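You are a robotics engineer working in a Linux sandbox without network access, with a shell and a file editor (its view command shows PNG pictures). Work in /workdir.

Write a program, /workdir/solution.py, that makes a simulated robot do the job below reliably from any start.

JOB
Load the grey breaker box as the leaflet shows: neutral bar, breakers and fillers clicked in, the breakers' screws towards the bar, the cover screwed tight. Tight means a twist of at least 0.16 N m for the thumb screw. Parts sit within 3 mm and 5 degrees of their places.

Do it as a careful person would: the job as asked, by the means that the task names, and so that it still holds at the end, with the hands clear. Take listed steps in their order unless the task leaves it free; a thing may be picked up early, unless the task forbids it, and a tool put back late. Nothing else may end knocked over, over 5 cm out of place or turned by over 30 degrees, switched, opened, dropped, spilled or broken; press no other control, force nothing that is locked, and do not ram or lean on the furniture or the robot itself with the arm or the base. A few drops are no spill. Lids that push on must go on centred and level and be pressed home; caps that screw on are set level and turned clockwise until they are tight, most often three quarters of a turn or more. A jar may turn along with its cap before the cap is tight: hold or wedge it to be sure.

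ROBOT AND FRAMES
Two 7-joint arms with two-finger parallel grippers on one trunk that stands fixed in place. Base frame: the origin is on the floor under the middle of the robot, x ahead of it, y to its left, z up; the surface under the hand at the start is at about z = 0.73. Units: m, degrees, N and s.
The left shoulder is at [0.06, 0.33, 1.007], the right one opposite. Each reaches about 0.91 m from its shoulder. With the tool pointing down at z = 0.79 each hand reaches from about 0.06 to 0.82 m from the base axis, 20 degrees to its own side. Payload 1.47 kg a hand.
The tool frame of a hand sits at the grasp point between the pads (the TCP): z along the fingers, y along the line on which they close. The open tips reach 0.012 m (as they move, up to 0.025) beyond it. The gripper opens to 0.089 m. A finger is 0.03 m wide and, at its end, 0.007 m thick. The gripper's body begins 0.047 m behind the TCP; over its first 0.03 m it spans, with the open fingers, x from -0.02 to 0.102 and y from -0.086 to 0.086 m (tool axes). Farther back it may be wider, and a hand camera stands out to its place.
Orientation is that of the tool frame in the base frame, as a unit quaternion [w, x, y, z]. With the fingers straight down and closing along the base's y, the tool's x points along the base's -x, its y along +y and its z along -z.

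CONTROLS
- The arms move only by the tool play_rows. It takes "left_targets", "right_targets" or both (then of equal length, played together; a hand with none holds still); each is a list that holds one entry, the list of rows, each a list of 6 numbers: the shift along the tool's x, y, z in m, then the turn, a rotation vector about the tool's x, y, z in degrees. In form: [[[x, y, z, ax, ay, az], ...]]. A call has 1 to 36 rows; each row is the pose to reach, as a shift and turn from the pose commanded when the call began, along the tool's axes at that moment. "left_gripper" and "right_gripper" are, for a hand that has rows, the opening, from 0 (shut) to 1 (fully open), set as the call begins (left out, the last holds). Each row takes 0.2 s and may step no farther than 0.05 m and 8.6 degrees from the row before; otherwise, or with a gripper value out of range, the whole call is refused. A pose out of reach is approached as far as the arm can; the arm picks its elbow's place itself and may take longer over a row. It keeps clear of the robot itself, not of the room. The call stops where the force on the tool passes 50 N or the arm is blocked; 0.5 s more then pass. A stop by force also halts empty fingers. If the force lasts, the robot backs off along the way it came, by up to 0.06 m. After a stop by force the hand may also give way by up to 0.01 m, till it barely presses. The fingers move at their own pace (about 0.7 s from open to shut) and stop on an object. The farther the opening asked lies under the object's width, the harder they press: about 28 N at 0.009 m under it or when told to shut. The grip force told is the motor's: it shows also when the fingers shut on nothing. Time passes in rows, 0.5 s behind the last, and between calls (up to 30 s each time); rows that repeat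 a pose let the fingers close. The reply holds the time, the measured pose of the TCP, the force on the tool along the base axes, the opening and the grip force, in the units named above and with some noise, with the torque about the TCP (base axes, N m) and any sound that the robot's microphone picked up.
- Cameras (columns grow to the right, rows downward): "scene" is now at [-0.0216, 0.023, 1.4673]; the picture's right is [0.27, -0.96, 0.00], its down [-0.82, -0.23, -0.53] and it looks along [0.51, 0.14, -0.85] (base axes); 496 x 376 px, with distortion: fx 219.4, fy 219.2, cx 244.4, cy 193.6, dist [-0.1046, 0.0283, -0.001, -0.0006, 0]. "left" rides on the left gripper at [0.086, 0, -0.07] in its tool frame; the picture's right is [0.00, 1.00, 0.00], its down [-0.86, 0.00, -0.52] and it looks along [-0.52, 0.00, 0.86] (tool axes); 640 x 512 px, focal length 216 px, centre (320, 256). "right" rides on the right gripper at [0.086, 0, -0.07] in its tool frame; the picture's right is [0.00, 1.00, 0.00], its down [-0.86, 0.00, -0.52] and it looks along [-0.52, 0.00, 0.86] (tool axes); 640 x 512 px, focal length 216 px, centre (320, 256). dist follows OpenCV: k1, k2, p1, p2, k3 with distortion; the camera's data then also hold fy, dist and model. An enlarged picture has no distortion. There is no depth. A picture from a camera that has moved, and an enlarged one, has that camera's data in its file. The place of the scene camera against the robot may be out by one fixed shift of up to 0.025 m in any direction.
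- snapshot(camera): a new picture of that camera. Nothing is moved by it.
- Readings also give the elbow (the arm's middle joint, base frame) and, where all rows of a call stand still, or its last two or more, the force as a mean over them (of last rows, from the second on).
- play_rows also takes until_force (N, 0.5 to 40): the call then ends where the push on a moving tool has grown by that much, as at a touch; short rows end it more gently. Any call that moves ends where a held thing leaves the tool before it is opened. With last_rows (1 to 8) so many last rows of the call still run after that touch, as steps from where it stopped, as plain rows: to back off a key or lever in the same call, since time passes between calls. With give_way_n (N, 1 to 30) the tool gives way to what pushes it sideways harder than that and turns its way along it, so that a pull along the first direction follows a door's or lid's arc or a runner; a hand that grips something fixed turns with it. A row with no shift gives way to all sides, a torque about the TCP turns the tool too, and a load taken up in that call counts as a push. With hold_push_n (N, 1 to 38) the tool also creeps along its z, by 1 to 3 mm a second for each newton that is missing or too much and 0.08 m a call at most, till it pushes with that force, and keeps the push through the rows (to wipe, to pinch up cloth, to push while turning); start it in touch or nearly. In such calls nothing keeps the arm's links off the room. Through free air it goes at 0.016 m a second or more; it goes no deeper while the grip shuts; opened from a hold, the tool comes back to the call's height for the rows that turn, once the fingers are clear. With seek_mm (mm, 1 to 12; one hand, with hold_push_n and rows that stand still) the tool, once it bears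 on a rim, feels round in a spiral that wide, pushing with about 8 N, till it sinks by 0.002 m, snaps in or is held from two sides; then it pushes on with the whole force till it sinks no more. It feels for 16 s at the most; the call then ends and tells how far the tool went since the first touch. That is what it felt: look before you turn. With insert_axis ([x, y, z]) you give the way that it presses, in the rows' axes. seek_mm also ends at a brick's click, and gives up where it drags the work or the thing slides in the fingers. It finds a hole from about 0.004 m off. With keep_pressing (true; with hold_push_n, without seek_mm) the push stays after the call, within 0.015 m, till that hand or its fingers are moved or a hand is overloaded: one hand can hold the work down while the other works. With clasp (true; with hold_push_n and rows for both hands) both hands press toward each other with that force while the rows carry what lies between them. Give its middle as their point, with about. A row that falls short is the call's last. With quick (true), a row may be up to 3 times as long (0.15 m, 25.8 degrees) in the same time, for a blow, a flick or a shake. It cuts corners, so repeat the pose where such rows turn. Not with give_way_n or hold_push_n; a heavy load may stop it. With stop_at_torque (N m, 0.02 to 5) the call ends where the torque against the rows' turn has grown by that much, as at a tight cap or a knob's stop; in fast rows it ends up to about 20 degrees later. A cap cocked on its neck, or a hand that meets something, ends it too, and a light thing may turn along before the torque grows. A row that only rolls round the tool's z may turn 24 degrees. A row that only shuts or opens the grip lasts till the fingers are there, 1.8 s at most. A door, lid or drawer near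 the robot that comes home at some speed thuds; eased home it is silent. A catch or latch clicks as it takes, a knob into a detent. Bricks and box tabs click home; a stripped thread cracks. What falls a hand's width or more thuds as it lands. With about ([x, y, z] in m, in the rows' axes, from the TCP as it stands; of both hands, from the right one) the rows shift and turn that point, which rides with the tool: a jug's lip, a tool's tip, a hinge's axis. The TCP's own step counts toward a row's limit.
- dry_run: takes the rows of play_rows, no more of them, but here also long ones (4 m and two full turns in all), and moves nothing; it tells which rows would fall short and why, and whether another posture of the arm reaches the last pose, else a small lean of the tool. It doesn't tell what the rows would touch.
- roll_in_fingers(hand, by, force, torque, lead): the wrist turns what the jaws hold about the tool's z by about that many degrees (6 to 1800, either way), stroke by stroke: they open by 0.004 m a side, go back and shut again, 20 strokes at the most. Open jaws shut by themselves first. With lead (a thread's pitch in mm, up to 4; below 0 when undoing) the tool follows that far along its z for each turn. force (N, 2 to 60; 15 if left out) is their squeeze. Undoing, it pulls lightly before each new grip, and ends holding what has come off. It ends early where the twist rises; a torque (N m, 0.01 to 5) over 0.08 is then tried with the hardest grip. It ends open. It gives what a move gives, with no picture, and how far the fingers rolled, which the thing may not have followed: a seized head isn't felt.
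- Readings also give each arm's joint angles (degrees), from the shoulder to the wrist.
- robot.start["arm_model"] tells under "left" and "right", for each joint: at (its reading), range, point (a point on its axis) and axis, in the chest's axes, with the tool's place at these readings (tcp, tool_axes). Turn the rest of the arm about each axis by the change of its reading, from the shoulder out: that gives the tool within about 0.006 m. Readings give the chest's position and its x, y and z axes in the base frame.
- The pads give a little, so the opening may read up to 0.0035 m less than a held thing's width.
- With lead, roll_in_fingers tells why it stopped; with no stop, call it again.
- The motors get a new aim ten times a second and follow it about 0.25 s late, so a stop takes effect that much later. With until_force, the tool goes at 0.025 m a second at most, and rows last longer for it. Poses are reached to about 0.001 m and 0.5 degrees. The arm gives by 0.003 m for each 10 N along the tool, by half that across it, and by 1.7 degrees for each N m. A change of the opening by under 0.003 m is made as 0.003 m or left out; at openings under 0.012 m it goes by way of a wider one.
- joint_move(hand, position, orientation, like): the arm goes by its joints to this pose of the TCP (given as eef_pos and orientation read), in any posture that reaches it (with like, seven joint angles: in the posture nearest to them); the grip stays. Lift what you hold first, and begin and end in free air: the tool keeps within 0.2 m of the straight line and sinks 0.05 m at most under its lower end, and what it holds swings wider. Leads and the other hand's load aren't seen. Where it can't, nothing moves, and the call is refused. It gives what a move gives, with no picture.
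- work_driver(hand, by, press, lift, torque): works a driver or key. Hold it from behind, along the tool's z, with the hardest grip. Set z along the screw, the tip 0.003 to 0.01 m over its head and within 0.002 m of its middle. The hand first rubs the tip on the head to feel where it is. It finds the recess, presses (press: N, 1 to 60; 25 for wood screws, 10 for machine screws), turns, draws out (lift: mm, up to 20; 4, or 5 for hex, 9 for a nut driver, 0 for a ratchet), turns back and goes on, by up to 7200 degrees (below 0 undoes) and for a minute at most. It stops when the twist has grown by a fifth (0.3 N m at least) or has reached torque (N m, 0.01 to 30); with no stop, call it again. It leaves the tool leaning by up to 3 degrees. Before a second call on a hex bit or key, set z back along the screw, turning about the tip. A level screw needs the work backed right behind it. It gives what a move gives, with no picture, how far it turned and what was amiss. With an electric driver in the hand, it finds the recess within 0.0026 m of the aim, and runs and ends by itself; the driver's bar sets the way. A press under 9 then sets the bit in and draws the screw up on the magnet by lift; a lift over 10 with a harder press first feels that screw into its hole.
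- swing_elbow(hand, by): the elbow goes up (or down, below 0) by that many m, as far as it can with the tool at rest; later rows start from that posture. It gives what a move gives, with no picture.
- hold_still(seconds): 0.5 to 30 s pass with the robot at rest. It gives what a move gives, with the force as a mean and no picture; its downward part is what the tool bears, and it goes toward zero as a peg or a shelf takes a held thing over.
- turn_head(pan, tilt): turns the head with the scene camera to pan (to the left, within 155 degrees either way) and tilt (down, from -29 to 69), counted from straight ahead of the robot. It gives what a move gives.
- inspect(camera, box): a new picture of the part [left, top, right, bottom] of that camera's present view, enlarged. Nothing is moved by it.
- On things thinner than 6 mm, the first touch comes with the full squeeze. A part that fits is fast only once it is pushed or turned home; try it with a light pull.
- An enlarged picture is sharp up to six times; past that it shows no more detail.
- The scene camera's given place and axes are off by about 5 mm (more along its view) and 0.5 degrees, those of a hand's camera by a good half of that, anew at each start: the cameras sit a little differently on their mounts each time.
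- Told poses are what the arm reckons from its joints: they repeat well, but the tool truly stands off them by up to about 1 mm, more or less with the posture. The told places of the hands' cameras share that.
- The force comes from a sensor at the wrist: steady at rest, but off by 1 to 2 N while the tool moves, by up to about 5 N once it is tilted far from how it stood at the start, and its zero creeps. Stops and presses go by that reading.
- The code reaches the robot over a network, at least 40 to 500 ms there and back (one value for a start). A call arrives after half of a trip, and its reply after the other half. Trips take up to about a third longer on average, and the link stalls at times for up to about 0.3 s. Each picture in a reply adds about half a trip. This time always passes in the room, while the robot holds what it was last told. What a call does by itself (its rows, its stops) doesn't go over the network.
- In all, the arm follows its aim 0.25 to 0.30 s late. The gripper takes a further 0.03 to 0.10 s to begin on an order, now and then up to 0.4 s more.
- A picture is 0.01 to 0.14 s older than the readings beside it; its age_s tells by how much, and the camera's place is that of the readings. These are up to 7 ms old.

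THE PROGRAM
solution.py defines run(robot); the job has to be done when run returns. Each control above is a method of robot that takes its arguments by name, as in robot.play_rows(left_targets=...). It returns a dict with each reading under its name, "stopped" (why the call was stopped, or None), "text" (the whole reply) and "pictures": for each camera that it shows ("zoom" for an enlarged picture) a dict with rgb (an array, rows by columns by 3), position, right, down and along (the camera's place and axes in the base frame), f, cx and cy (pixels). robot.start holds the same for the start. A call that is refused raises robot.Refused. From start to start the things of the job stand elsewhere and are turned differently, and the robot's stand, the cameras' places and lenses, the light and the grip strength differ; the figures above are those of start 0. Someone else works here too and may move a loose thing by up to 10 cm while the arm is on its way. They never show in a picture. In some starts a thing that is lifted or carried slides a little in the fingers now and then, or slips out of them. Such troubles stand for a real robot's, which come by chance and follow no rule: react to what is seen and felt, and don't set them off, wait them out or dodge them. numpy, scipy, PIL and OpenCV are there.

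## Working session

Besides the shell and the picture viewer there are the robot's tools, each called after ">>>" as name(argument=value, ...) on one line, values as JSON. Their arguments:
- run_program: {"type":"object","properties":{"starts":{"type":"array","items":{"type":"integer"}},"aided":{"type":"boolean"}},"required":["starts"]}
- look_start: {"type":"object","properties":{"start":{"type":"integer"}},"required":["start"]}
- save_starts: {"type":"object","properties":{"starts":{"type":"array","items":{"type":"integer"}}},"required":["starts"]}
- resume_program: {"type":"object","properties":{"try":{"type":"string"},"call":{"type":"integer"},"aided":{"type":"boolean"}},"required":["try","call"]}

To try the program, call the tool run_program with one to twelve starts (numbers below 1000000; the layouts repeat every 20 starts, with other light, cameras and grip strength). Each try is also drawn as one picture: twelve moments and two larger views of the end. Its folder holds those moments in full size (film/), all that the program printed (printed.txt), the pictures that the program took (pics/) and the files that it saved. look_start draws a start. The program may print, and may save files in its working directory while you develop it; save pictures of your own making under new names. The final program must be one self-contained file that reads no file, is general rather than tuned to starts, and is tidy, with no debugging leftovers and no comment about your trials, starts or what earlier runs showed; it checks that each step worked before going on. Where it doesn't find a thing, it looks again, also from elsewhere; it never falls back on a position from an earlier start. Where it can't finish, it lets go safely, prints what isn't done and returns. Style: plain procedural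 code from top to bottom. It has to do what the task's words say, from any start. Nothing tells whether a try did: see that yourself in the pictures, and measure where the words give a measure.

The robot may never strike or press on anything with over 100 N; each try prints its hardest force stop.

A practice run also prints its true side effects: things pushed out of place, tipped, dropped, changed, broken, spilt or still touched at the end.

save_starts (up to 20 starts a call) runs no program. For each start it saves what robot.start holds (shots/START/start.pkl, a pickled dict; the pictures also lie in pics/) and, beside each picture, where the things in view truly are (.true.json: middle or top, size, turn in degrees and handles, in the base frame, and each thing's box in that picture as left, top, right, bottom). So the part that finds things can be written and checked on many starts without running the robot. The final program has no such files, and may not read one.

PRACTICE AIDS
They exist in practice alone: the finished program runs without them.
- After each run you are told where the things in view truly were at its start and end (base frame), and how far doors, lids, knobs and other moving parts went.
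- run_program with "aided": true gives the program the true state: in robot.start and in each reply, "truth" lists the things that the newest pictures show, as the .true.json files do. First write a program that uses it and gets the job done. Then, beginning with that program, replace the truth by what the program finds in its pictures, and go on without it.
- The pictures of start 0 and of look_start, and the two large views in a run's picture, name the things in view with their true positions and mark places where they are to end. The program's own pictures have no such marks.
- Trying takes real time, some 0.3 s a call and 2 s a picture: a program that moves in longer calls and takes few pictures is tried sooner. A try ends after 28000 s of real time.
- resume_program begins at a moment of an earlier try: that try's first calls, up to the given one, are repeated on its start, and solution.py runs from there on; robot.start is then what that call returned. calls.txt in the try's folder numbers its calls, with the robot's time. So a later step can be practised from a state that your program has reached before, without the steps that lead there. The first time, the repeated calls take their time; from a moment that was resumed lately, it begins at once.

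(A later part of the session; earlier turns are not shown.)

```bash
cd /workdir; cat src/g_finding.py src/b_shapes.py
```

```text
# ---------------------------------------------------------------- finding the things

def sampled(view, image, points):
    """The image's values where a grid of points shows in the view, and whether it shows there."""
    spots, depth = pixels(view, points)
    values = cv2.remap(image, np.clip(spots, -9, 9999).astype(np.float32), None, cv2.INTER_LINEAR)
    return values, in_picture(view, spots, depth, 1)


def backdrop(view, scene):
    """For each pixel the index of the known thing that it shows (the hands come last) and its colour."""
    rows, columns = view["rgb"].shape[:2]
    grid = np.stack(np.meshgrid(np.arange(1.5, columns, 4), np.arange(1.5, rows, 4)), -1)
    rays = np.dstack([(grid - view["centre"]) / view["f"], np.ones(grid.shape[:2])]).reshape(-1, 3)
    things, _, colours, _ = first_hits(scene + view["hands"], view["camera"][:3, 3],
                                       unit(rays) @ view["camera"][:3, :3].T)
    return [np.kron(found.reshape(grid.shape[:2]), np.ones((4, 4), int)) for found in (things, colours)]


def grown(mask, size):
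    return cv2.dilate(mask.astype(np.uint8), np.ones((size, size), np.uint8)) > 0


def find_large(kind, views, fittings=()):
    """Looks over the whole table for the housing, with its fittings, or the cover. Gives the pose and its match."""
    form, cell = SHAPES[kind], 0.004
    foot, level, half = {"housing": (BOARD_Z, 0.012, (0.140, 0.050)),
                         "cover": (BOARD_Z + 0.014, COVER_TOP * MM, (0.160, 0.085))}[kind]
    corner = np.array([0.0, -0.6])
    xs, ys = np.meshgrid(*(low + np.arange(0, 1.3, cell) for low in corner))
    points = np.dstack([xs, ys, np.full(xs.shape, foot + level)])
    total, weight = np.zeros(points.shape), np.full(xs.shape, 1e-9)
    for view in views:
        clear = ~grown(backdrop(view, [])[0] >= 0, 9)
        features = colour_features(cv2.blur(view["rgb"], (3, 3)).astype(np.float32))
        values, shows = sampled(view, np.dstack([features - np.median(features[clear], 0), clear]), points)
        sight = view["camera"][:3, 3] - points
        share = shows * (values[..., 3] > 0.99) * unit(sight)[..., 2] ** 14
        total += values[..., :3] * share[..., None]
        weight += share
    plan = (total / weight[..., None] * CHROMA_WEIGHT).astype(np.float32)
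    counts = np.round(np.divide(half, cell)).astype(int)
    xs, ys = np.meshgrid(*(np.arange(-count, count + 1) * cell for count in counts))
    rays = unit(np.c_[xs.ravel(), ys.ravel(), np.full(xs.size, level - 5.0)])
    colours = first_hits([(form, np.eye(4)), *fittings], np.array([0.0, 0.0, 5.0]), rays)[2]
    pattern = COLOUR_TABLE[colours] * CHROMA_WEIGHT
    pattern = cv2.blur(pattern.reshape(*xs.shape, 3).astype(np.float32), (2, 2))
    guesses = []
    for yaw in range(0, 360, 3):
        warp = cv2.getRotationMatrix2D((len(plan) / 2, len(plan) / 2), yaw, 1.0)
        scores = cv2.matchTemplate(cv2.warpAffine(plan, warp, plan.shape[:2]), pattern, cv2.TM_CCOEFF_NORMED)
        _, score, _, spot = cv2.minMaxLoc(np.where(np.abs(scores) < 0.999, scores, 0))
        place = corner + cell * (cv2.invertAffineTransform(warp) @ np.r_[spot + counts, 1.0])
        guesses.append((score, shift(*place, foot) @ turn("z", yaw)))
    best = max(guesses, key=lambda guess: guess[0])[1]
    flipped = best @ shift(y=2 * SLOT_Y * MM) @ turn("z", 180)
    pose, match = max((fit(form, pose, views, [], ABOUT_RESTING, (14, 9, 6, 4), fittings)
                       for pose in (best, flipped)), key=lambda found: found[1])
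    return shift(*pose[:2, 3], foot) @ turn("z", heading(pose)), match


CLASSES = ("black", "white", "red", "blue", "green", "any")
MAIN_CLASS = {"green": "green", "red": "red", "blue": "blue", "bar": "white", "screw": "black", "filler": "black"}
VOXEL = 0.004
VOXEL_CORNER = np.array([-0.30, -0.32, -0.010])
VOXEL_COUNTS = (276, 116, 26)
RACK_TIP = 0.007
RESTING_TURNS = {"breaker": [("x", 0), ("y", 90), ("y", -90), ("x", 90), ("x", -90), ("x", 130), ("x", -130)],
                 "bar": [("x", 0), ("x", 90), ("x", 180)], "screw": [("x", 180), ("x", 90)],
                 "filler": [("x", 0), ("x", 180), ("x", 131), ("y", 108)]}


def ramp(values, low, high):
    return np.clip((values - low) / (high - low), 0, 1)


def likeness(view, scene):
    """How much each pixel looks like each class, and (last) whether it is clear of known things.

    The scene begins with the board, whose colour is the measure for the others.
    """
    things, colours = backdrop(view, scene)
    features = colour_features(cv2.blur(view["rgb"], (2, 2)).astype(np.float32))
    bare = colours == COLOUR_INDEX["board"]
    if bare.mean() < 0.03:
        return np.zeros((*bare.shape, 7), np.float32)
    light, red, blue = np.moveaxis(features + COLOURS["board"] - np.median(features[bare], 0), 2, 0)
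    vivid = [ramp(red + blue, 0.2, 0.45) * ramp(red, 0.3, 0.5), ramp(blue - red, 0.2, 0.5) * ramp(blue, 0.05, 0.25),
             ramp(-red - blue, 0.3, 0.55) * ramp(-red, 0.05, 0.2)]
    plain = (1 - np.max(vivid, 0)) * np.maximum(ramp(red - blue, 0.42, 0.28), ramp(light, 3.9, 3.6))
    maps = [plain * ramp(light, 5.1, 4.9), plain * ramp(light, 5.3, 5.6), *vivid]
    maps += [np.minimum(sum(maps), 1), np.ones(light.shape)]
    return (np.dstack(maps) * ~grown(things > 0, 5)[..., None]).astype(np.float32)


def voxel_points(indices):
    return VOXEL_CORNER + VOXEL * np.asarray(indices)


def vote(views, scene):
    """For each voxel over the board, the share of the views in which it looks like each class."""
    points = carry(scene[0][1], voxel_points(np.moveaxis(np.indices(VOXEL_COUNTS), 0, -1)))
    points = points.reshape(VOXEL_COUNTS[0], -1, 3).astype(np.float32)
    total = np.zeros((*points.shape[:2], 7), np.float32)
    for view in views:
        values, shows = sampled(view, likeness(view, scene), points)
        nearness = 0.06 / (((points - view["camera"][:3, 3].astype(np.float32)) ** 2).sum(2) + 0.02)
        total += values * (shows * nearness)[..., None]
    return np.moveaxis(total[..., :6] / (total[..., 6:] + 0.15), 2, 0).reshape(6, *VOXEL_COUNTS).copy()


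def depth_in(form, points):
    """How far the points lie outside each of the shape's solids (below 0: inside)."""
    return (np.tensordot(points, form["planes"][..., :3], (1, 2)) + form["planes"][..., 3]).max(2)


@functools.cache
def resting_poses(kind):
    """The ways in which the thing can rest on the plane z = 0, with its middle over the origin."""
    form, poses = SHAPES[kind], []
    for axis, degrees in RESTING_TURNS.get(kind, RESTING_TURNS["breaker"]):
        pose = turn(axis, degrees) @ shift(*-form["middle"])
        poses.append(shift(z=-carry(pose, form["corners"])[:, 2].min()) @ pose)
    return [shift(z=RACK_TIP)] + poses if kind == "screw" else poses


@functools.cache
def stencil(kind):
    """Points in and round the thing, the class to read at each and its weight in the score."""
    form = SHAPES[kind]
    points = form["middle"] + np.random.default_rng(0).uniform(-1.2, 1.2, (60000, 3)) * form["radius"]
    depths = depth_in(form, points)
    colours, depths = form["colours"][depths.argmin(1)], depths.min(1)
    groups = [(points[(depths < -MM) & (colours == COLOUR_INDEX[name])][:70], CLASSES.index(name), 0.5)
              for name in {MAIN_CLASS[kind], "white" if kind == "bar" else "black"}]
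    groups += [(points[depths < -MM][:100], 5, 1.5 - 0.5 * len(groups)),
               (points[(depths > 3 * MM) & (depths < 8 * MM)][:160], 5, -1.0)]
    return (np.vstack([spots for spots, _, _ in groups]),
            np.concatenate([np.full(len(spots), index) for spots, index, _ in groups]),
            np.concatenate([np.full(len(spots), weight / len(spots)) for spots, _, weight in groups]))


def best_lies(kind, votes, voxel):
    """The scores and poses (board frame) of the best lie near a voxel, for each way of resting."""
    points, classes, weights = stencil(kind)
    reach = int(SHAPES[kind]["radius"] / VOXEL * 0.7) + 2
    offsets = np.array([(x, y, 0) for x in range(-reach, reach + 1) for y in range(-reach, reach + 1)])
    strides = np.array(votes.strides) // votes.itemsize
    lies = []
    for resting in resting_poses(kind):
        poses = [shift(*voxel_points(voxel)[:2]) @ turn("z", yaw) @ resting for yaw in range(0, 360, 10)]
        cells = np.round((np.array([carry(pose, points) for pose in poses]) - VOXEL_CORNER) / VOXEL).astype(int)
        above = cells[0, :, 2] >= 3
        balanced = np.where(weights < 0, weights * above / above[weights < 0].mean(), weights)
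        flat = cells @ strides[1:] + classes * strides[0]
        scores = votes.take(flat[:, None] + (offsets @ strides[1:])[:, None], mode="clip") @ balanced
        yaw, offset = np.unravel_index(scores.argmax(), scores.shape)
        lies.append((scores.max(), shift(*VOXEL * offsets[offset]) @ poses[yaw]))
    return sorted(lies, key=lambda lie: -lie[0])


def peaks(heat, count):
    found = []
    for _ in range(count):
        found.append(np.unravel_index(heat.argmax(), heat.shape))
        x, y, _ = found[-1]
        heat[max(x - 8, 0):x + 9, max(y - 8, 0):y + 9] = 0
    return found


def fit_resting(form, poses, views, scene):
    """The best fit from these resting poses; a leaning one where that is clearly better."""
    pose, match = max((fit(form, pose, views, scene, RESTING) for pose in poses), key=lambda found: found[1])
    if match > 0.8 or match < 0.15 or form is SHAPES["bar"] and match > 0.6:
        return pose, match
    leant, better = fit(form, pose, views, scene, LOOSE, (9, 7, 5, 4, 3, 2, 1.5))
    return (leant, better) if better > match + 0.08 and apart(leant, pose)[1] > 3 else (pose, match)


def find_loose(wanted, views, scene):
    """Looks for things of the wanted kinds beside those of the scene. Gives (kind, pose) for each one found."""
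    votes, board = vote(views, scene), scene[0][1]
    wanted, scene, found = list(wanted), list(scene), []
    for least in (0.6, 0.4):
        for kind in (kind for kind in MAIN_CLASS if kind in wanted):
            form = SHAPES[kind]
            heat = votes[CLASSES.index(MAIN_CLASS[kind])] * votes[5] ** 3
            heat = gaussian_filter(heat, 1.2) - gaussian_filter(heat, (6, 6, 1.2))
            guesses = [best_lies(kind, votes, voxel) for voxel in peaks(heat, wanted.count(kind) + 5)]
            for lies in sorted(guesses, key=lambda lies: -lies[0][0]):
                poses = [board @ pose for score, pose in lies[:3] if score > max(lies[0][0] - 0.12, 0.3)]
                if kind not in wanted or not poses or clearance(form, poses[0], scene[1:])[0] < -0.008:
                    continue
                if kind == "bar":
                    poses = [pose @ shift(x=along) for pose in poses for along in (-0.01, 0.0, 0.01)]
                near = [view for view in views if in_picture(view, *pixels(view, carry(poses[0], form["middle"])))]
                pose, match = fit_resting(form, poses, near, scene)
                if match > (least if MAIN_CLASS[kind] == "black" else 0.4):
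                    wanted.remove(kind)
                    found.append((kind, pose))
                    scene.append((form, pose))
                    erase(votes, form, inverse(board) @ pose)
    return found


def erase(votes, form, pose):
    """Takes the votes out that a thing found explains."""
    low = np.round((carry(pose, form["middle"]) - VOXEL_CORNER) / VOXEL).astype(int) - 17
    cells = np.clip(np.indices((35, 35, 35)).reshape(3, -1).T + low, 0, np.array(VOXEL_COUNTS) - 1)
    inside = depth_in(form, carry(inverse(pose), voxel_points(cells))).min(1) < 4 * MM
    votes[(slice(None), *cells[inside].T)] = 0


def brightness(kind, pose, points, view, scene):
    """The log brightness at points (mm) of a thing; nan where something other than its small features hides them."""
    points, origin = carry(pose, np.multiply(points, MM)), view["camera"][:3, 3]
    colours, shows = sampled(view, view["rgb"], points)
    sight = (points - origin).reshape(-1, 3)
    things, solids, _, distance = first_hits([(SHAPES[kind], pose)] + scene + view["hands"], origin, unit(sight))
    free = (distance > np.linalg.norm(sight, axis=1)) | ((things == 0) & (solids >= (1 if kind == "bar" else 2)))
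    return np.where(shows & free.reshape(shows.shape), np.log(colours.max(2) + 6.0), np.nan)


def telltale(kind, pose, view, scene):
    """How much the view speaks for the thing being this way round, by its screws and its toggle."""
    if kind == "bar":
        along = np.arange(-46.4, 46.3, 0.725)
        light = brightness(kind, pose, [[(x, y, 17.3) for x in along] for y in (-2, 0, 2)], view, scene)
        light = light[np.isfinite(light).mean(1) > 0.6]
        if not len(light):
            return 0.0
        wave = np.nan_to_num(light - np.nanmean(light, 1, keepdims=True)) * np.exp(2j * np.pi * along / 11.6)
        return 10 * abs(wave.mean()) - 0.2
    poles = (-PITCH / 2, PITCH / 2) if kind == "green" else (0.0,)
    pairs = [((x + aside, -30, 47), (x + aside, 30, 47)) for x in poles for aside in (-2, 2)]
    pairs += [((x + aside, -7.5, 69), (x + aside, 7.5, 69)) for x in poles for aside in (-5, 5)]
    light = brightness(kind, pose, pairs, view, scene)
    return np.nan_to_num(np.clip(light[:, 0] - light[:, 1], -0.7, 0.7)).mean()


def right_way_round(kind, pose, views, scene, margin):
    """The pose, or its look-alike half a turn on where the views speak for that by more than margin."""
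    if kind == "bar":
        other = pose @ shift(z=0.016) @ turn("x", 180)
    elif kind in BREAKERS:
        other = pose @ turn("z", 180)
    else:
        return pose
    gain = sum(telltale(kind, other, view, scene) - telltale(kind, pose, view, scene) for view in views)
    return other if gain > margin else pose


# ---------------------------------------------------------------- shapes of the things (mm)

# Colours as log brightness, log red/green and log blue/green.
COLOURS = {
    "board": (4.80, 0.24, -0.32), "black": (3.95, 0.02, 0.00), "grey": (4.85, 0.00, 0.03),
    "white": (5.35, 0.01, -0.03), "red": (4.35, 1.15, -0.10), "blue": (4.30, -0.55, 0.65),
    "green": (4.35, -0.65, -0.55), "copper": (4.45, 0.60, -0.55), "wood": (5.10, 0.12, -0.38),
    "hole": (4.00, 0.12, -0.15), "hand": (3.60, 0.02, 0.00), "shade": (4.10, 0.00, 0.03),
    "tray": (3.70, 0.02, 0.00)}
COLOUR_INDEX = {name: index for index, name in enumerate(COLOURS)}
COLOUR_TABLE = np.array(list(COLOURS.values()))

PITCH = 25.4
SLOT_Y = 15.2
SLOT_Z = 12.5
HOLDER_Y = -52.2
HOLDER_Z = 30.0
RIM_Z = 62.0
COVER_TOP = 9.0
BOARD = (-175, 685), (-255, 105), (-12, 0)
HOLES = [(-146.5, -71.5), (146.5, 71.5), (146.5, -71.5), (-146.5, 71.5)]


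def solid(corners, colour):
    """A convex solid: its planes, and its edges with the normals of the two faces at each."""
    corners = np.array(corners, float) * MM
    hull = ConvexHull(corners)
    normals = hull.equations[:, :3]
    edges = [(*corners[np.delete(face, k)], normals[i], normals[j])
             for i, face in enumerate(hull.simplices) for k, j in enumerate(hull.neighbors[i])
             if i < j and normals[i] @ normals[j] < 0.99999]
    planes = np.unique(np.round(hull.equations, 6) + 0.0, axis=0)
    return {"corners": corners, "faces": corners[hull.simplices], "normals": normals,
            "planes": planes, "edges": np.array(edges), "colour": COLOUR_INDEX[colour]}


def block(x, y, z, colour, top=(0, 0), foot=(0, 0)):
    """A box over the ranges x, y, z; top and foot are chamfers as (inset, height)."""
    levels = {(z[0], foot[0]), (z[0] + foot[1], 0), (z[1] - top[1], 0), (z[1], top[0])}
    return solid([(a, b, height) for height, inset in sorted(levels)
                  for a in (x[0] + inset, x[1] - inset) for b in (y[0] + inset, y[1] - inset)], colour)


def drum(x, y, radius, z, colour, sides=12, chamfer=0):
    angles = np.arange(sides) * 2 * np.pi / sides
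    radius = radius * 2 / (1 + np.cos(np.pi / sides))
    levels = {(z[0], radius), (z[1] - chamfer, radius), (z[1], radius - chamfer)}
    return solid([(x + size * np.cos(a), y + size * np.sin(a), height)
                  for height, size in sorted(levels) for a in angles], colour)


def span(half, middle=0.0):
    return middle - half, middle + half


def shape(solids, boxes, spacing=3.0):
    """Solids for seeing, sampled along their edges, and plain boxes for keeping clear."""
    planes = np.tile([0.0, 0.0, 0.0, -1.0], (len(solids), max(len(s["planes"]) for s in solids), 1))
    samples, owners = [], []
    for index, piece in enumerate(solids):
        planes[index, :len(piece["planes"])] = piece["planes"]
        for start, end, first, second in piece["edges"]:
            length = np.linalg.norm(end - start)
            count = max(round(length / (spacing * MM)), int(length > 1.2 * MM))
            for share in (np.arange(count) + 0.5) / max(count, 1):
                samples.append((start + share * (end - start), (end - start) / length, first, second))
                owners.append(index)
    corners = np.vstack([s["corners"] for s in solids])
    middle = (corners.min(0) + corners.max(0)) / 2
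    limits = np.array(boxes, float) * MM
    return {"solids": solids, "planes": planes, "colours": np.array([s["colour"] for s in solids]),
            "samples": np.array(samples), "owners": np.array(owners),
            "corners": corners[ConvexHull(corners).vertices], "middle": middle,
            "radius": np.linalg.norm(corners - middle, axis=1).max(),
            "box middles": limits.mean(2), "box halves": (limits[:, :, 1] - limits[:, :, 0]) / 2}


def breaker_shape(poles, colour):
    """x across, y along (the screw at -y), z up from the foot."""
    half = (poles * PITCH - 0.6) / 2
    toggle = span(half - 5), (3.2, 11.8), (63.2, 72.5)
    solids = [block(span(half), span(37.5), (0, 45), "black", top=(1, 2), foot=(2, 6)),
              block(span(half), span(22), (45, 63.2), colour, top=(1, 2)),
              block(*toggle, "black", top=(0.8, 2))]
    solids += [drum((pole - (poles - 1) / 2) * PITCH, -30, 4.3, (45, 47), "white") for pole in range(poles)]
    return shape(solids, [(span(half), span(37.5), (0, 45)), (span(half), span(22), (45, 63.2)), toggle])


def housing_shape():
    """x along the row of slots, y away from the neutral bar, z up from the underside."""
    walls = [(span(160), (-85, -81.5), (0, RIM_Z)), (span(160), (81.5, 85), (0, RIM_Z)),
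             ((-160, -156.5), span(81.5), (0, RIM_Z)), ((156.5, 160), span(81.5), (0, RIM_Z))]
    floor = span(156.5), span(81.5), (0, 4)
    bosses = [(span(10, x), span(10, y), (RIM_Z - 20, RIM_Z)) for x, y in HOLES]
    rails = [(span(132), span(2.8, SLOT_Y + side * 40.6), (4, 20)) for side in (-1, 1)]
    tray = span(128), span(38.5, SLOT_Y), (4, 11.6)
    holder = span(59), span(9, HOLDER_Y), (4, HOLDER_Z)
    clips = [(span(10.5, end * 45), span(1.7, HOLDER_Y + side * 7.3), (HOLDER_Z, 36))
             for end in (-1, 1) for side in (-1, 1)]
    solids = [block(*box, "grey") for box in walls + bosses]
    solids += [block(*floor, "shade"), block(*tray, "tray"), block(*holder, "tray")]
    solids += [block(*box, "tray", top=(2, 4)) for box in rails]
    solids += [block(span(1, k * PITCH), span(38.5, SLOT_Y), (11.6, 17), "tray") for k in range(-5, 6)]
    solids += [block(span(7, (k - 4.5) * PITCH), span(11, 33.6), (11.6, 11.7), "copper")
               for k in range(10)]
    solids += [drum(x, y, 3.1, (RIM_Z, RIM_Z + 0.05), "hole") for x, y in HOLES]
    inside = span(131), span(43, SLOT_Y), (4, 20)
    return shape(solids, walls + bosses + clips + [floor, inside, holder], spacing=6.0)


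def cover_shape():
    """Axes as the housing's, z up from the lower edge of its lip."""
    z = (0, COVER_TOP)
    window = span(23, SLOT_Y)
    plate = [(span(164), (-89, window[0]), z), (span(164), (window[1], 89), z),
             ((-164, -128), window, z), ((128, 164), window, z)]
    handles = [(span(5.6, end * 149), span(25), (COVER_TOP, 29)) for end in (-1, 1)]
    solids = [block(x, y, (COVER_TOP - 0.7, COVER_TOP), "grey") for x, y, _ in plate]
    solids += [block(span(164), sorted((side * 86, side * 89)), z, "grey") for side in (-1, 1)]
    solids += [block(sorted((end * 161, end * 164)), span(86), z, "grey") for end in (-1, 1)]
    solids += [block(*box, "black", top=(1, 1)) for box in handles]
    solids += [block(span(100), span(20, -45), (COVER_TOP, COVER_TOP + 0.1), "white")]
    solids += [drum(x, y, 3.5, (COVER_TOP, COVER_TOP + 0.05), "hole") for x, y in HOLES]
    return shape(solids, plate + handles, spacing=6.0)


def bar_shape():
    """x along, z up from the underside (the screws on top)."""
    body = span(55), span(5), (0, 16)
    screws = [drum(k * 11.6, 0, 3, (16, 18), "white", 8) for k in range(-4, 5)]
    return shape([block(*body, "white", foot=(0.8, 1.2))] + screws, [body])


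def filler_shape():
    boxes = [(span(10.5), span(22.5), (0, 8.5)), (span(12.2), span(26.9), (8.5, 11)), (span(7), span(13), (11, 27))]
    return shape([block(*box, "black", top=(1, 1) if box is boxes[2] else (0, 0)) for box in boxes], boxes, 2.0)


def screw_shape():
    """z up from the tip of the shank."""
    return shape([drum(0, 0, 2.8, (0, 13), "grey", 8), drum(0, 0, 11.4, (13, 24.5), "black", 24, 1.3)],
                 [(span(3), span(3), (0, 13)), (span(11.5), span(11.5), (13, 25))], 2.0)


def board_shape():
    """The board under the kit, in the axes of the cover on its rest, z up from the board's face."""
    rests = [(span(5, end * 110), span(75), (0, 20)) for end in (-1, 1)]
    rack = span(40, 613), span(40, 5), (0, 20)
    solids = [block(*BOARD, "board")] + [block(*box, "wood") for box in rests + [rack]]
    return shape(solids, [rack] + rests, spacing=10.0)


def plain_shape(*boxes):
    return shape([block(*box, "wood") for box in boxes], boxes, spacing=500.0)


SHAPES = {"red": breaker_shape(1, "red"), "blue": breaker_shape(1, "blue"), "green": breaker_shape(2, "green"),
          "housing": housing_shape(), "cover": cover_shape(), "bar": bar_shape(),
          "filler": filler_shape(), "screw": screw_shape(), "board": board_shape()}
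GROUND = plain_shape(BOARD, ((-330, 845), (-268, 330), (-60, -12)))
LEAFLET = plain_shape(((-170, 620), (0, 60), (0, 380)))


def tip_depth(width):
    """How far the fingertips reach beyond the TCP at this opening."""
    return np.sqrt(0.055 ** 2 - (width / 2 - 0.009) ** 2) - 0.030


def gripper_boxes(width):
    """The fingers, their links, the body, the camera and the wrist in the tool frame (mm)."""
    gap, tip = width / 2 / MM, tip_depth(width) / MM
    knuckle = np.interp(gap, (0, 13, 26, 44.5), (51, 64, 74, 86))
    front = np.interp(gap, (0, 13, 26, 44.5), (-32, -36, -42, -52))
    finger = [(span(15), (gap, gap + 7), (tip - 39, tip)),
              (span(8.5), (gap + 7, gap + 13), (tip - 40, tip - 9)),
              (span(14), (max(gap - 3, 0), gap + 19), (-48, tip - 39)),
              (span(12), (gap + 19, gap + 33), (-62, tip - 45)),
              (span(7), (gap + 33, knuckle), (-90, front))]
    boxes = finger + [(x, (-y[1], -y[0]), z) for x, y, z in finger]
    return boxes + [((-24, 32), span(52), (-85, -47)), (span(38), span(52), (-160, -85)),
                    ((-59, -30), span(17), (-122, -80)), ((70, 111), span(14), (-102, -65)),
                    ((36, 88), span(8), (-128, -86)), (span(50), span(50), (-290, -160))]


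@functools.cache
def gripper_shape(millimetres):
    boxes = gripper_boxes(millimetres * MM)
    return shape([block(*box, "hand") for box in boxes], boxes, spacing=200.0)
```

```bash
cd /workdir; cat dev/debug.py; cat dev/res.py; cat dev/x6.py; cat dev/l.sh; cat dev/lib.py; ls runs | tail -15
```

```text
# ======== dev only
import pickle, time, traceback, io, warnings
warnings.filterwarnings('ignore', message='Gimbal')
_L = open('debug.txt', 'w'); _V = []; _W = {}
def _log(*a):
    r = _W['w']['readings'] if _W else {}
    print('%6.1f' % r.get('clock', 0), *a, file=_L, flush=True)
def _p(T): return '%s %s' % (np.round(T[:3, 3] * 1000, 1).tolist(), Rotation.from_matrix(T[:3, :3]).as_euler('xyz', degrees=True).round(1).tolist())
_NAME = {id(v): k for k, v in SHAPES.items()}
def _state(w):
    return dict(things=[dict(t) for t in w['things']], readings={k: v for k, v in w['readings'].items() if k not in ('pictures', 'truth')},
                **{k: w.get(k) for k in ('board', 'leaflet', 'meeting', 'mounts', 'focus', 'searched', 'snaps', 'pops')}, barred={h: list(b) for h, b in w['barred'].items()}, free=list(w['free holes']))
_new_world = new_world
def new_world(robot):
    _W['w'] = w = _new_world(robot); _W['n'] = 0; _W['depth'] = 0; _W['t0'] = time.time()
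    dry = robot.dry_run
    class R:
        Refused = robot.Refused; start = robot.start
        def __getattr__(self, name):
            def call(**k):
                _W['n'] += 1; r = getattr(robot, name)(**k)
                if name == 'dry_run' and 'every row is in' not in r['text']: _log('    dry', r['text'][:230])
                return r
            return call
    w['robot'] = R()
    return w
_act = act
def act(world, control, **k):
    r = _act(world, control, **k)
    if control in ('snapshot', 'inspect', 'dry_run') and 'heard' not in r['text']: return r
    hs = [h for h in HANDS if h + '_targets' in k or k.get('hand') == h]
    heard = r['text'][r['text'].find('heard'):][:40].split('\n')[0] if 'heard' in r['text'] else ''
    _log('      #%d' % _W['n'], control[:4], *['%s %s F%s w%.1f q%s' % (h[0], np.round(reading(world, h, 'eef_pos') * 1000, 1).tolist(), r[h + '_contact_force'], r[h + '_grip_width'] * 1000, np.round(r[h + '_joint angles']).astype(int).tolist()) for h in hs],
         r.get('fingers rolled', ''), heard, ('STOP ' + r['stopped'][:90]) if r['stopped'] else '')
    return r
_look = look
def look(world, hand, *a):
    v = _look(world, hand, *a); v['id'] = len(_V)
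    _V.append(dict(v, rgb=cv2.imencode('.jpg', v['rgb'], [cv2.IMWRITE_JPEG_QUALITY, 95])[1], blurred={}, hands=[(float(f['box middles'][0, 1] * 2000 - 7), p) for f, p in v['hands']], state=_state(world), call=_W['n']))
    return v
_fit = fit
def fit(form, pose, views, scene, prior, *a, **k):
    P, q = _fit(form, pose, views, scene, prior, *a, **k)
    if len(views) <= 2 and (not a or q < 0.45 and a[0] == (3, 1.5)) and not (abs(prior[3:, 3:].trace() - 26271) < 50 and not a): _log('    fit', _NAME.get(id(form)), [v['id'] for v in views], '%.2f' % q, (step_between(pose, P, form['middle']) * [1e3, 1e3, 1e3, 57.3, 57.3, 57.3]).round(1).tolist(), 'quick' if a else '')
    return P, q
_rwr = right_way_round
def right_way_round(kind, pose, views, scene, margin):
    P = _rwr(kind, pose, views, scene, margin)
    if kind in BREAKERS + ('bar',) and len(views) <= 2: _log('    way', kind, [round(float(telltale(kind, pose, v, scene)), 2) for v in views], '' if P is pose else 'FLIPPED')
    return P
_plan = plan
def plan(world, thing, goals, seating, ignored=()):
    r = _plan(world, thing, goals, seating, ignored); _log('   plan', thing['kind'], thing['state'], '%.1f' % r[0], [(h[0], int(k)) for h, k in r[1]], len(ignored) or ''); return r
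def _wrap(name):
    f = globals()[name]
    def g(world, *a, **k):
        _log(name.upper(), *[x['kind'] + ' ' + _p(pose_of(world, x)) if isinstance(x, dict) and 'kind' in x and x['state'] != 'lost' else x for x in a if isinstance(x, (str, int, tuple, dict, np.integer))])
        if name in ('click_in', 'put_cover_on', 'screw_in', 'pull_housing'): _W.setdefault('marks', []).append((name, _W['n'], _state(world)))
        try: return f(world, *a, **k)
        except Mishap as m:
            if not hasattr(m, 'seen'): m.seen = 1; _log('!!!!', m)
            raise
    globals()[name] = g
for _n in 'survey search study_bar take hand_over make_way set_down hold_over lower_into press_home click_in pull_housing put_cover_on screw_in'.split(): _wrap(_n)
_run = run
def run(robot):
    try: _run(robot)
    except Exception: print(traceback.format_exc()[-1200:])
    finally:
        w = _W['w']; print('calls', _W['n'], 'views', len(_V), 'clock', w['readings']['clock'], 'real', round(time.time() - _W['t0']), 'seated', len(in_state(w, 'seated')))
        pickle.dump((_V, _W.get('marks'), _state(w)), open('log.pkl', 'wb'))

_check_grip = check_grip
def check_grip(world, thing, views):
    a = pose_of(world, thing); _check_grip(world, thing, views); d = apart(a, pose_of(world, thing), SHAPES[thing['kind']]['middle'])
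    _log('    grip', [v['id'] for v in views], '%.2f' % fit(SHAPES[thing['kind']], pose_of(world, thing), views, scene_of(world, thing), stiffness([.1]*3, [.1]*3), (1.5, 1.5))[1])
    if d[0] > 0.0025 or d[1] > 2.5: _log('    GRIP CHANGED', (step_between(a, pose_of(world, thing), SHAPES[thing['kind']]['middle']) * [1e3, 1e3, 1e3, 57.3, 57.3, 57.3]).round(1).tolist())
# res.py RUN [mark [extra.py]]: lists the marks, or builds a solution that goes on from one
import sys,pickle,base64,subprocess
V,marks,final=pickle.load(open(f'/workdir/runs/{sys.argv[1]}/log.pkl','rb'))
if len(sys.argv)<3:
    print([(i,m[0],m[1]) for i,m in enumerate(marks)]); sys.exit()
name,call,st=marks[int(sys.argv[2])]
st['readings']={k:v for k,v in st['readings'].items()}
open('/tmp/state.py','w').write('''
import base64
_ST = pickle.loads(base64.b64decode(%r))
def _restore(w):
    w.update({k: v for k, v in _ST.items() if k not in ('readings', 'free')}); w['free holes'] = _ST['free']
    w['readings'] = dict(_ST['readings']); w['housing'], w['cover'] = w['things'][:2]
_nw = new_world
def new_world(robot):
    class S:
        Refused = robot.Refused; start = dict(_ST['readings'], pictures={h: {'f': _ST['focus'][h]} for h in HANDS})
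        def __getattr__(self, n): return getattr(robot, n)
    w = _nw(S()); _restore(w); _W['n'] = %d
    return w
def survey(world): pass
_steps_of = steps_of
def steps_of(world):
    s = _steps_of(world); n = len(in_state(world, 'seated'))
    return s[n + 1:] if n else s
''' % (base64.b64encode(pickle.dumps(st)),call))
subprocess.run(['sh','/workdir/dev/b.sh','/tmp/state.py']+sys.argv[3:]); print(name,'call',call)

def screw_in(world, hole):
    hole = (-146.5, -71.5)
    thing = handiest(world, "screw", hole_goals(world, hole))
    seat = hold_over(world, thing, hole_seats(hole))
    hand = thing["state"]; goal = world["housing"]["pose"] @ seat; G = goal @ thing["grip"]
    def say(tag):
        d = (inverse(G) @ tool(world, hand)); print(tag, (d[:3, 3] * 1000).round(1), np.degrees(rotation_vector(d[:3, :3])).round(1), (G[:3, :3].T @ (force_on(world, hand) - idle)).round(1), reading(world, hand, "grip_width"))
    def seen():
        v = close_up(world, hand, thing); own = tool(world, hand)
        P, q = max((fit(SHAPES["screw"], own @ shift(z=z) @ turn("y", a) @ inverse(thing["grip"]), [v], scene_of(world, thing), stiffness((5, 1, 5), (3, 15, 1), own[:3, :3]), (4, 3, 2, 1.5)) for z in (0, .004) for a in (-10, 0, 10)), key=lambda r: r[1])
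        print('     view', v['id'], '%.2f' % q, (step_between(inverse(thing["grip"]), inverse(own) @ P, np.zeros(3)) * [1e3, 1e3, 1e3, 57.3, 57.3, 57.3]).round(1))
    go_straight(world, hand, shift(z=0.014) @ G); idle = force_on(world, hand); seen()
    for x, y in ((0, 0), (0, -1.3), (0, 1.3), (1.3, 0), (-1.3, 0)):
        g = placed(G, x, y)
        go_straight(world, hand, shift(z=0.012) @ g); say('over %s %s' % (x, y))
        lower_to_touch(world, hand, g); say('  touch')
        for k in range(2):
            move(world, {hand: shift(z=-0.004) @ tool(world, hand)}, step=0.0008, until_force=4); say('  again')
        go_straight(world, hand, tool(world, hand) @ turn("z", -30))
        free = comes_free(world, hand); say('  free %s' % free)
        if not free: break
        go_straight(world, hand, shift(z=0.016) @ g); seen()
    raise KeyError
# l.sh run from to [q]: compact log
f=runs/$1/debug.txt
if [ "$4" = q ]; then awk -v a=$2 -v b=$3 '$1>=a && $1<=b' $f | sed 's/play //; s/STOP stopped in row/ST/; s/: the force on.*//; s/, /,/g; s/   */ /g' | cut -c1-190
else awk -v a=$2 -v b=$3 '$1>=a && $1<=b' $f | sed 's/q\[[^]]*\]//g; s/play //; s/STOP stopped in row/ST/; s/ (.* hand): the force on.*//; s/, /,/g; s/   */ /g' | cut -c1-170; fi
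import glob, pickle, json, time, sys
for _f in sorted(glob.glob('/workdir/src/[a-y]_*.py')): exec(compile(open(_f).read(), _f, 'exec'))
from PIL import Image, ImageDraw
np.set_printoptions(precision=4,suppress=True,linewidth=200)
_G={}
def oldview(p,mount=np.eye(4)):
    R=np.c_[p['right'],p['down'],p['along']]; u,s,v=np.linalg.svd(R); told=frame(u@v,p['position'])
    hands=[]
    for o in HANDS:
        w=round(p[o+'_w'],3)
        if w not in _G: _G[w]=gripper_shape(round(w*1000))
        hands.append((_G[w],frame(p[o+'_pose'][1],p[o+'_pose'][0])))
    return dict(rgb=p['rgb'],told=told,camera=told@mount,f=p['f'],centre=np.array([p['cx'],p['cy']])-0.5,blurred={},hands=hands,hand=p['hand'],tag=p['tag'])
def draw(view,scene,sc=1,reach=0.003,found=True):
    I=Image.fromarray(view['rgb']); I=I.resize((int(I.width*sc),int(I.height*sc)),Image.BICUBIC); d=ImageDraw.Draw(I)
    for i,(form,pose) in enumerate(scene):
        f=probe(form,pose,view,scene[:i]+scene[i+1:],reach)
        if not f: continue
        uv=(pixels(view,f['points'])[0]+0.5)*sc
        fl=np.maximum(0.35*MM,0.55*f['pixel'])
        m=(np.sqrt(f['strengths'])*np.exp(-0.5*(f['offsets']/(1.6*fl[:,None]))**2)).max(1)
        for (u,v),k in zip(uv,m): d.ellipse([u-1,v-1,u+1,v+1],fill=(0,255,0) if k>0.5 else (255,0,255))
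    return I
def tile(ims,cols,out='/workdir/pics/m.png'):
    w=max(i.width for i in ims);h=max(i.height for i in ims)
    W=Image.new('RGB',(w*cols,h*((len(ims)+cols-1)//cols)))
    for k,i in enumerate(ims): W.paste(i,((k%cols)*w,(k//cols)*h))
    W.save(out)
def truth(i):
    T={}
    for c in ['scene','left','right']:
        for t in json.load(open(f'/workdir/shots/{i%20}/pics/000_{c}.true.json'))['things']: T[(t['name'],tuple(t['centre']))]=t
    return list(T.values())
def upright(t): return shift(*t['centre'][:2],t['foot_top_z'][0])@turn('z',t['yaw'])
def show(T): return f"{T[:3,3]*1000} rpy {Rotation.from_matrix(T[:3,:3]).as_euler('xyz',degrees=True).round(2)}"
def edge_stats(form,pose,views,scene,reach=0.004,minn=8):
    """offsets of each model edge, by least squares over the views"""
    G={}
    for v in views:
        f=probe(form,pose,v,scene,reach)
        if not f: continue
        mer=f['strengths']*np.exp(-0.5*(f['offsets']/reach)**2); k=mer.argmax(1); r=np.arange(len(k))
        P=carry(inverse(pose),f['points']); N=f['normals']@pose[:3,:3]
        idx=[np.linalg.norm(form['samples'][:,0]-p,axis=1).argmin() for p in P]
        for j,p,n,o,m in zip(idx,P,N,f['offsets'][r,k],mer[r,k]):
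            if m<0.3: continue
            t=form['samples'][j,1]; a=abs(t).argmax()
            if abs(t[a])<0.999: continue
            key=tuple('*' if b==a else round(p[b]*1000,1) for b in range(3))
            G.setdefault(key,[]).append(np.r_[n,o])
    for key,A in sorted(G.items(),key=lambda kv:str(kv[0])):
        A=np.array(A)
        if len(A)<minn: continue
        w=np.ones(len(A)); x=np.zeros(3)
        for _ in range(10):
            H=A[:,:3].T@(A[:,:3]*w[:,None])+0.02*np.eye(3); x=np.linalg.solve(H,A[:,:3].T@(w*A[:,3])); w=1/(1+((A[:,3]-A[:,:3]@x)/0.0003)**2)
        sd=0.3*np.sqrt(np.diag(np.linalg.inv(H)))
        print('  ',[float(k) if k!='*' else k for k in key],len(A),' '.join(f"{'xyz'[b]}={key[b]+x[b]*1000:.2f}({sd[b]:.1f})" for b in range(3) if key[b]!='*'))
def mk(t,r): return frame(Rotation.from_rotvec(np.radians(r)).as_matrix(),np.array(t)/1000)
M15={'left':mk([-1.3,1.66,2.1],[-.09,.075,.015]),'right':mk([-1.54,2.27,3.67],[.134,-.242,.064])}
def crop(view,P,half,scene=(),size=400,gamma=0.75):
    uv,d=pixels(view,np.asarray(P)); w=half*view['f']/d; sc=size/2/w
    A=np.array([[sc,0,size/2-sc*uv[0]],[0,sc,size/2-sc*uv[1]]])
    im=cv2.warpAffine(view['rgb'],A,(size,size),flags=cv2.INTER_CUBIC)
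    I=Image.fromarray((255*(im/255.)**gamma).astype(np.uint8)); dr=ImageDraw.Draw(I)
    scene=list(scene)
    for i,(form,pose) in enumerate(scene):
        f=probe(form,pose,view,scene[:i]+scene[i+1:],0.003)
        if not f: continue
        q=pixels(view,f['points'])[0]*sc+A[:,2]
        fl=np.maximum(0.35*MM,0.55*f['pixel'])
        m=(np.sqrt(f['strengths'])*np.exp(-0.5*(f['offsets']/(1.6*fl[:,None]))**2)).max(1)
        for (u,v),k in zip(q,m): dr.ellipse([u-1,v-1,u+1,v+1],fill=(0,255,0) if k>0.5 else (255,0,255))
    return I
def lying(form,x,y,yaw,side,z=0.742):
    R=turn('z',yaw)@turn('x' if form is SHAPES['bar'] else 'y',90*side); c=carry(R,form['corners']); m=carry(R,form['middle'])
    return shift(x-m[0],y-m[1],z-c[:,2].min())@R
def best_lying(form,x,y,vs):
    res=[]
    for side in (1,-1):
        for yaw in range(0,360,15):
            P,q=fit(form,lying(form,x,y,yaw,side),vs[:3],[],RESTING,(8,4)); res.append((q,P))
    P=max(res,key=lambda r:r[0])[1]
    return fit(form,P,vs,[],RESTING)

def load_views(path):
    V=pickle.load(open(path,'rb'))
    for v in V: v['hands']=[(gripper_shape(round(w)),p) for w,p in v['hands']]
    return V
def named(T,n): return [t for t in T if t['name']==n]
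NAMES={'red':'twenty amp breaker','blue':'fifteen amp breaker','green':'double breaker','bar':'neutral bar','filler':'filler plate','screw':'thumb screw','housing':'breaker housing','cover':'breaker cover'}
KIT=['bar','green']+['red','blue']*3+['screw']*4+['filler']*2
def err(kind,pose,T):
    m=carry(pose,SHAPES[kind]['middle']); t=min(named(T,NAMES[kind]),key=lambda t:np.linalg.norm(t['centre']-m))
    return ((m-t['centre'])*1000).round(1),t['tilt'],round(np.degrees(np.arccos(np.clip(pose[2,2],-1,1)))),t['yaw']
def offline_world(s):
    M,F=pickle.load(open(f'/workdir/runs/013_start{s}/found.pkl','rb'))
    w={'things':[new_thing(k,p) for k,p in F],'barred':{h:[] for h in HANDS}}
    w['housing'],w['cover']=w['things'][:2]; B=w['board']=shift(z=-.014)@F[1][1]
    far=carry(inverse(B)@F[0][1],SHAPES['housing']['corners'])[:,1].max()
    w['leaflet']=B@shift(y=max(.12,far),z=-.012)@turn('x',-27); w['meeting']=np.array([.40,.03,.93])
    return w
def load_log(run):
    V,marks,final=pickle.load(open(f'/workdir/runs/{run}/log.pkl','rb'))
    for v in V:
        v['jpg']=v['rgb']; v['rgb']=cv2.imdecode(v['rgb'],1); v['hands']=[(gripper_shape(round(w)),p) for w,p in v['hands']]
    return V,marks,final
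def world_of(st):
    w=dict(st); w['things']=[dict(t) for t in st['things']]; w['housing'],w['cover']=w['things'][:2]; w['free holes']=st['free']; return w
017_start49
018_start44
019_start44
020_start44
021_start50
021_start51
021_start52
021_start53
021_start54
021_start55
021_start56
021_start57
021_start58
021_start59
022_start56
```

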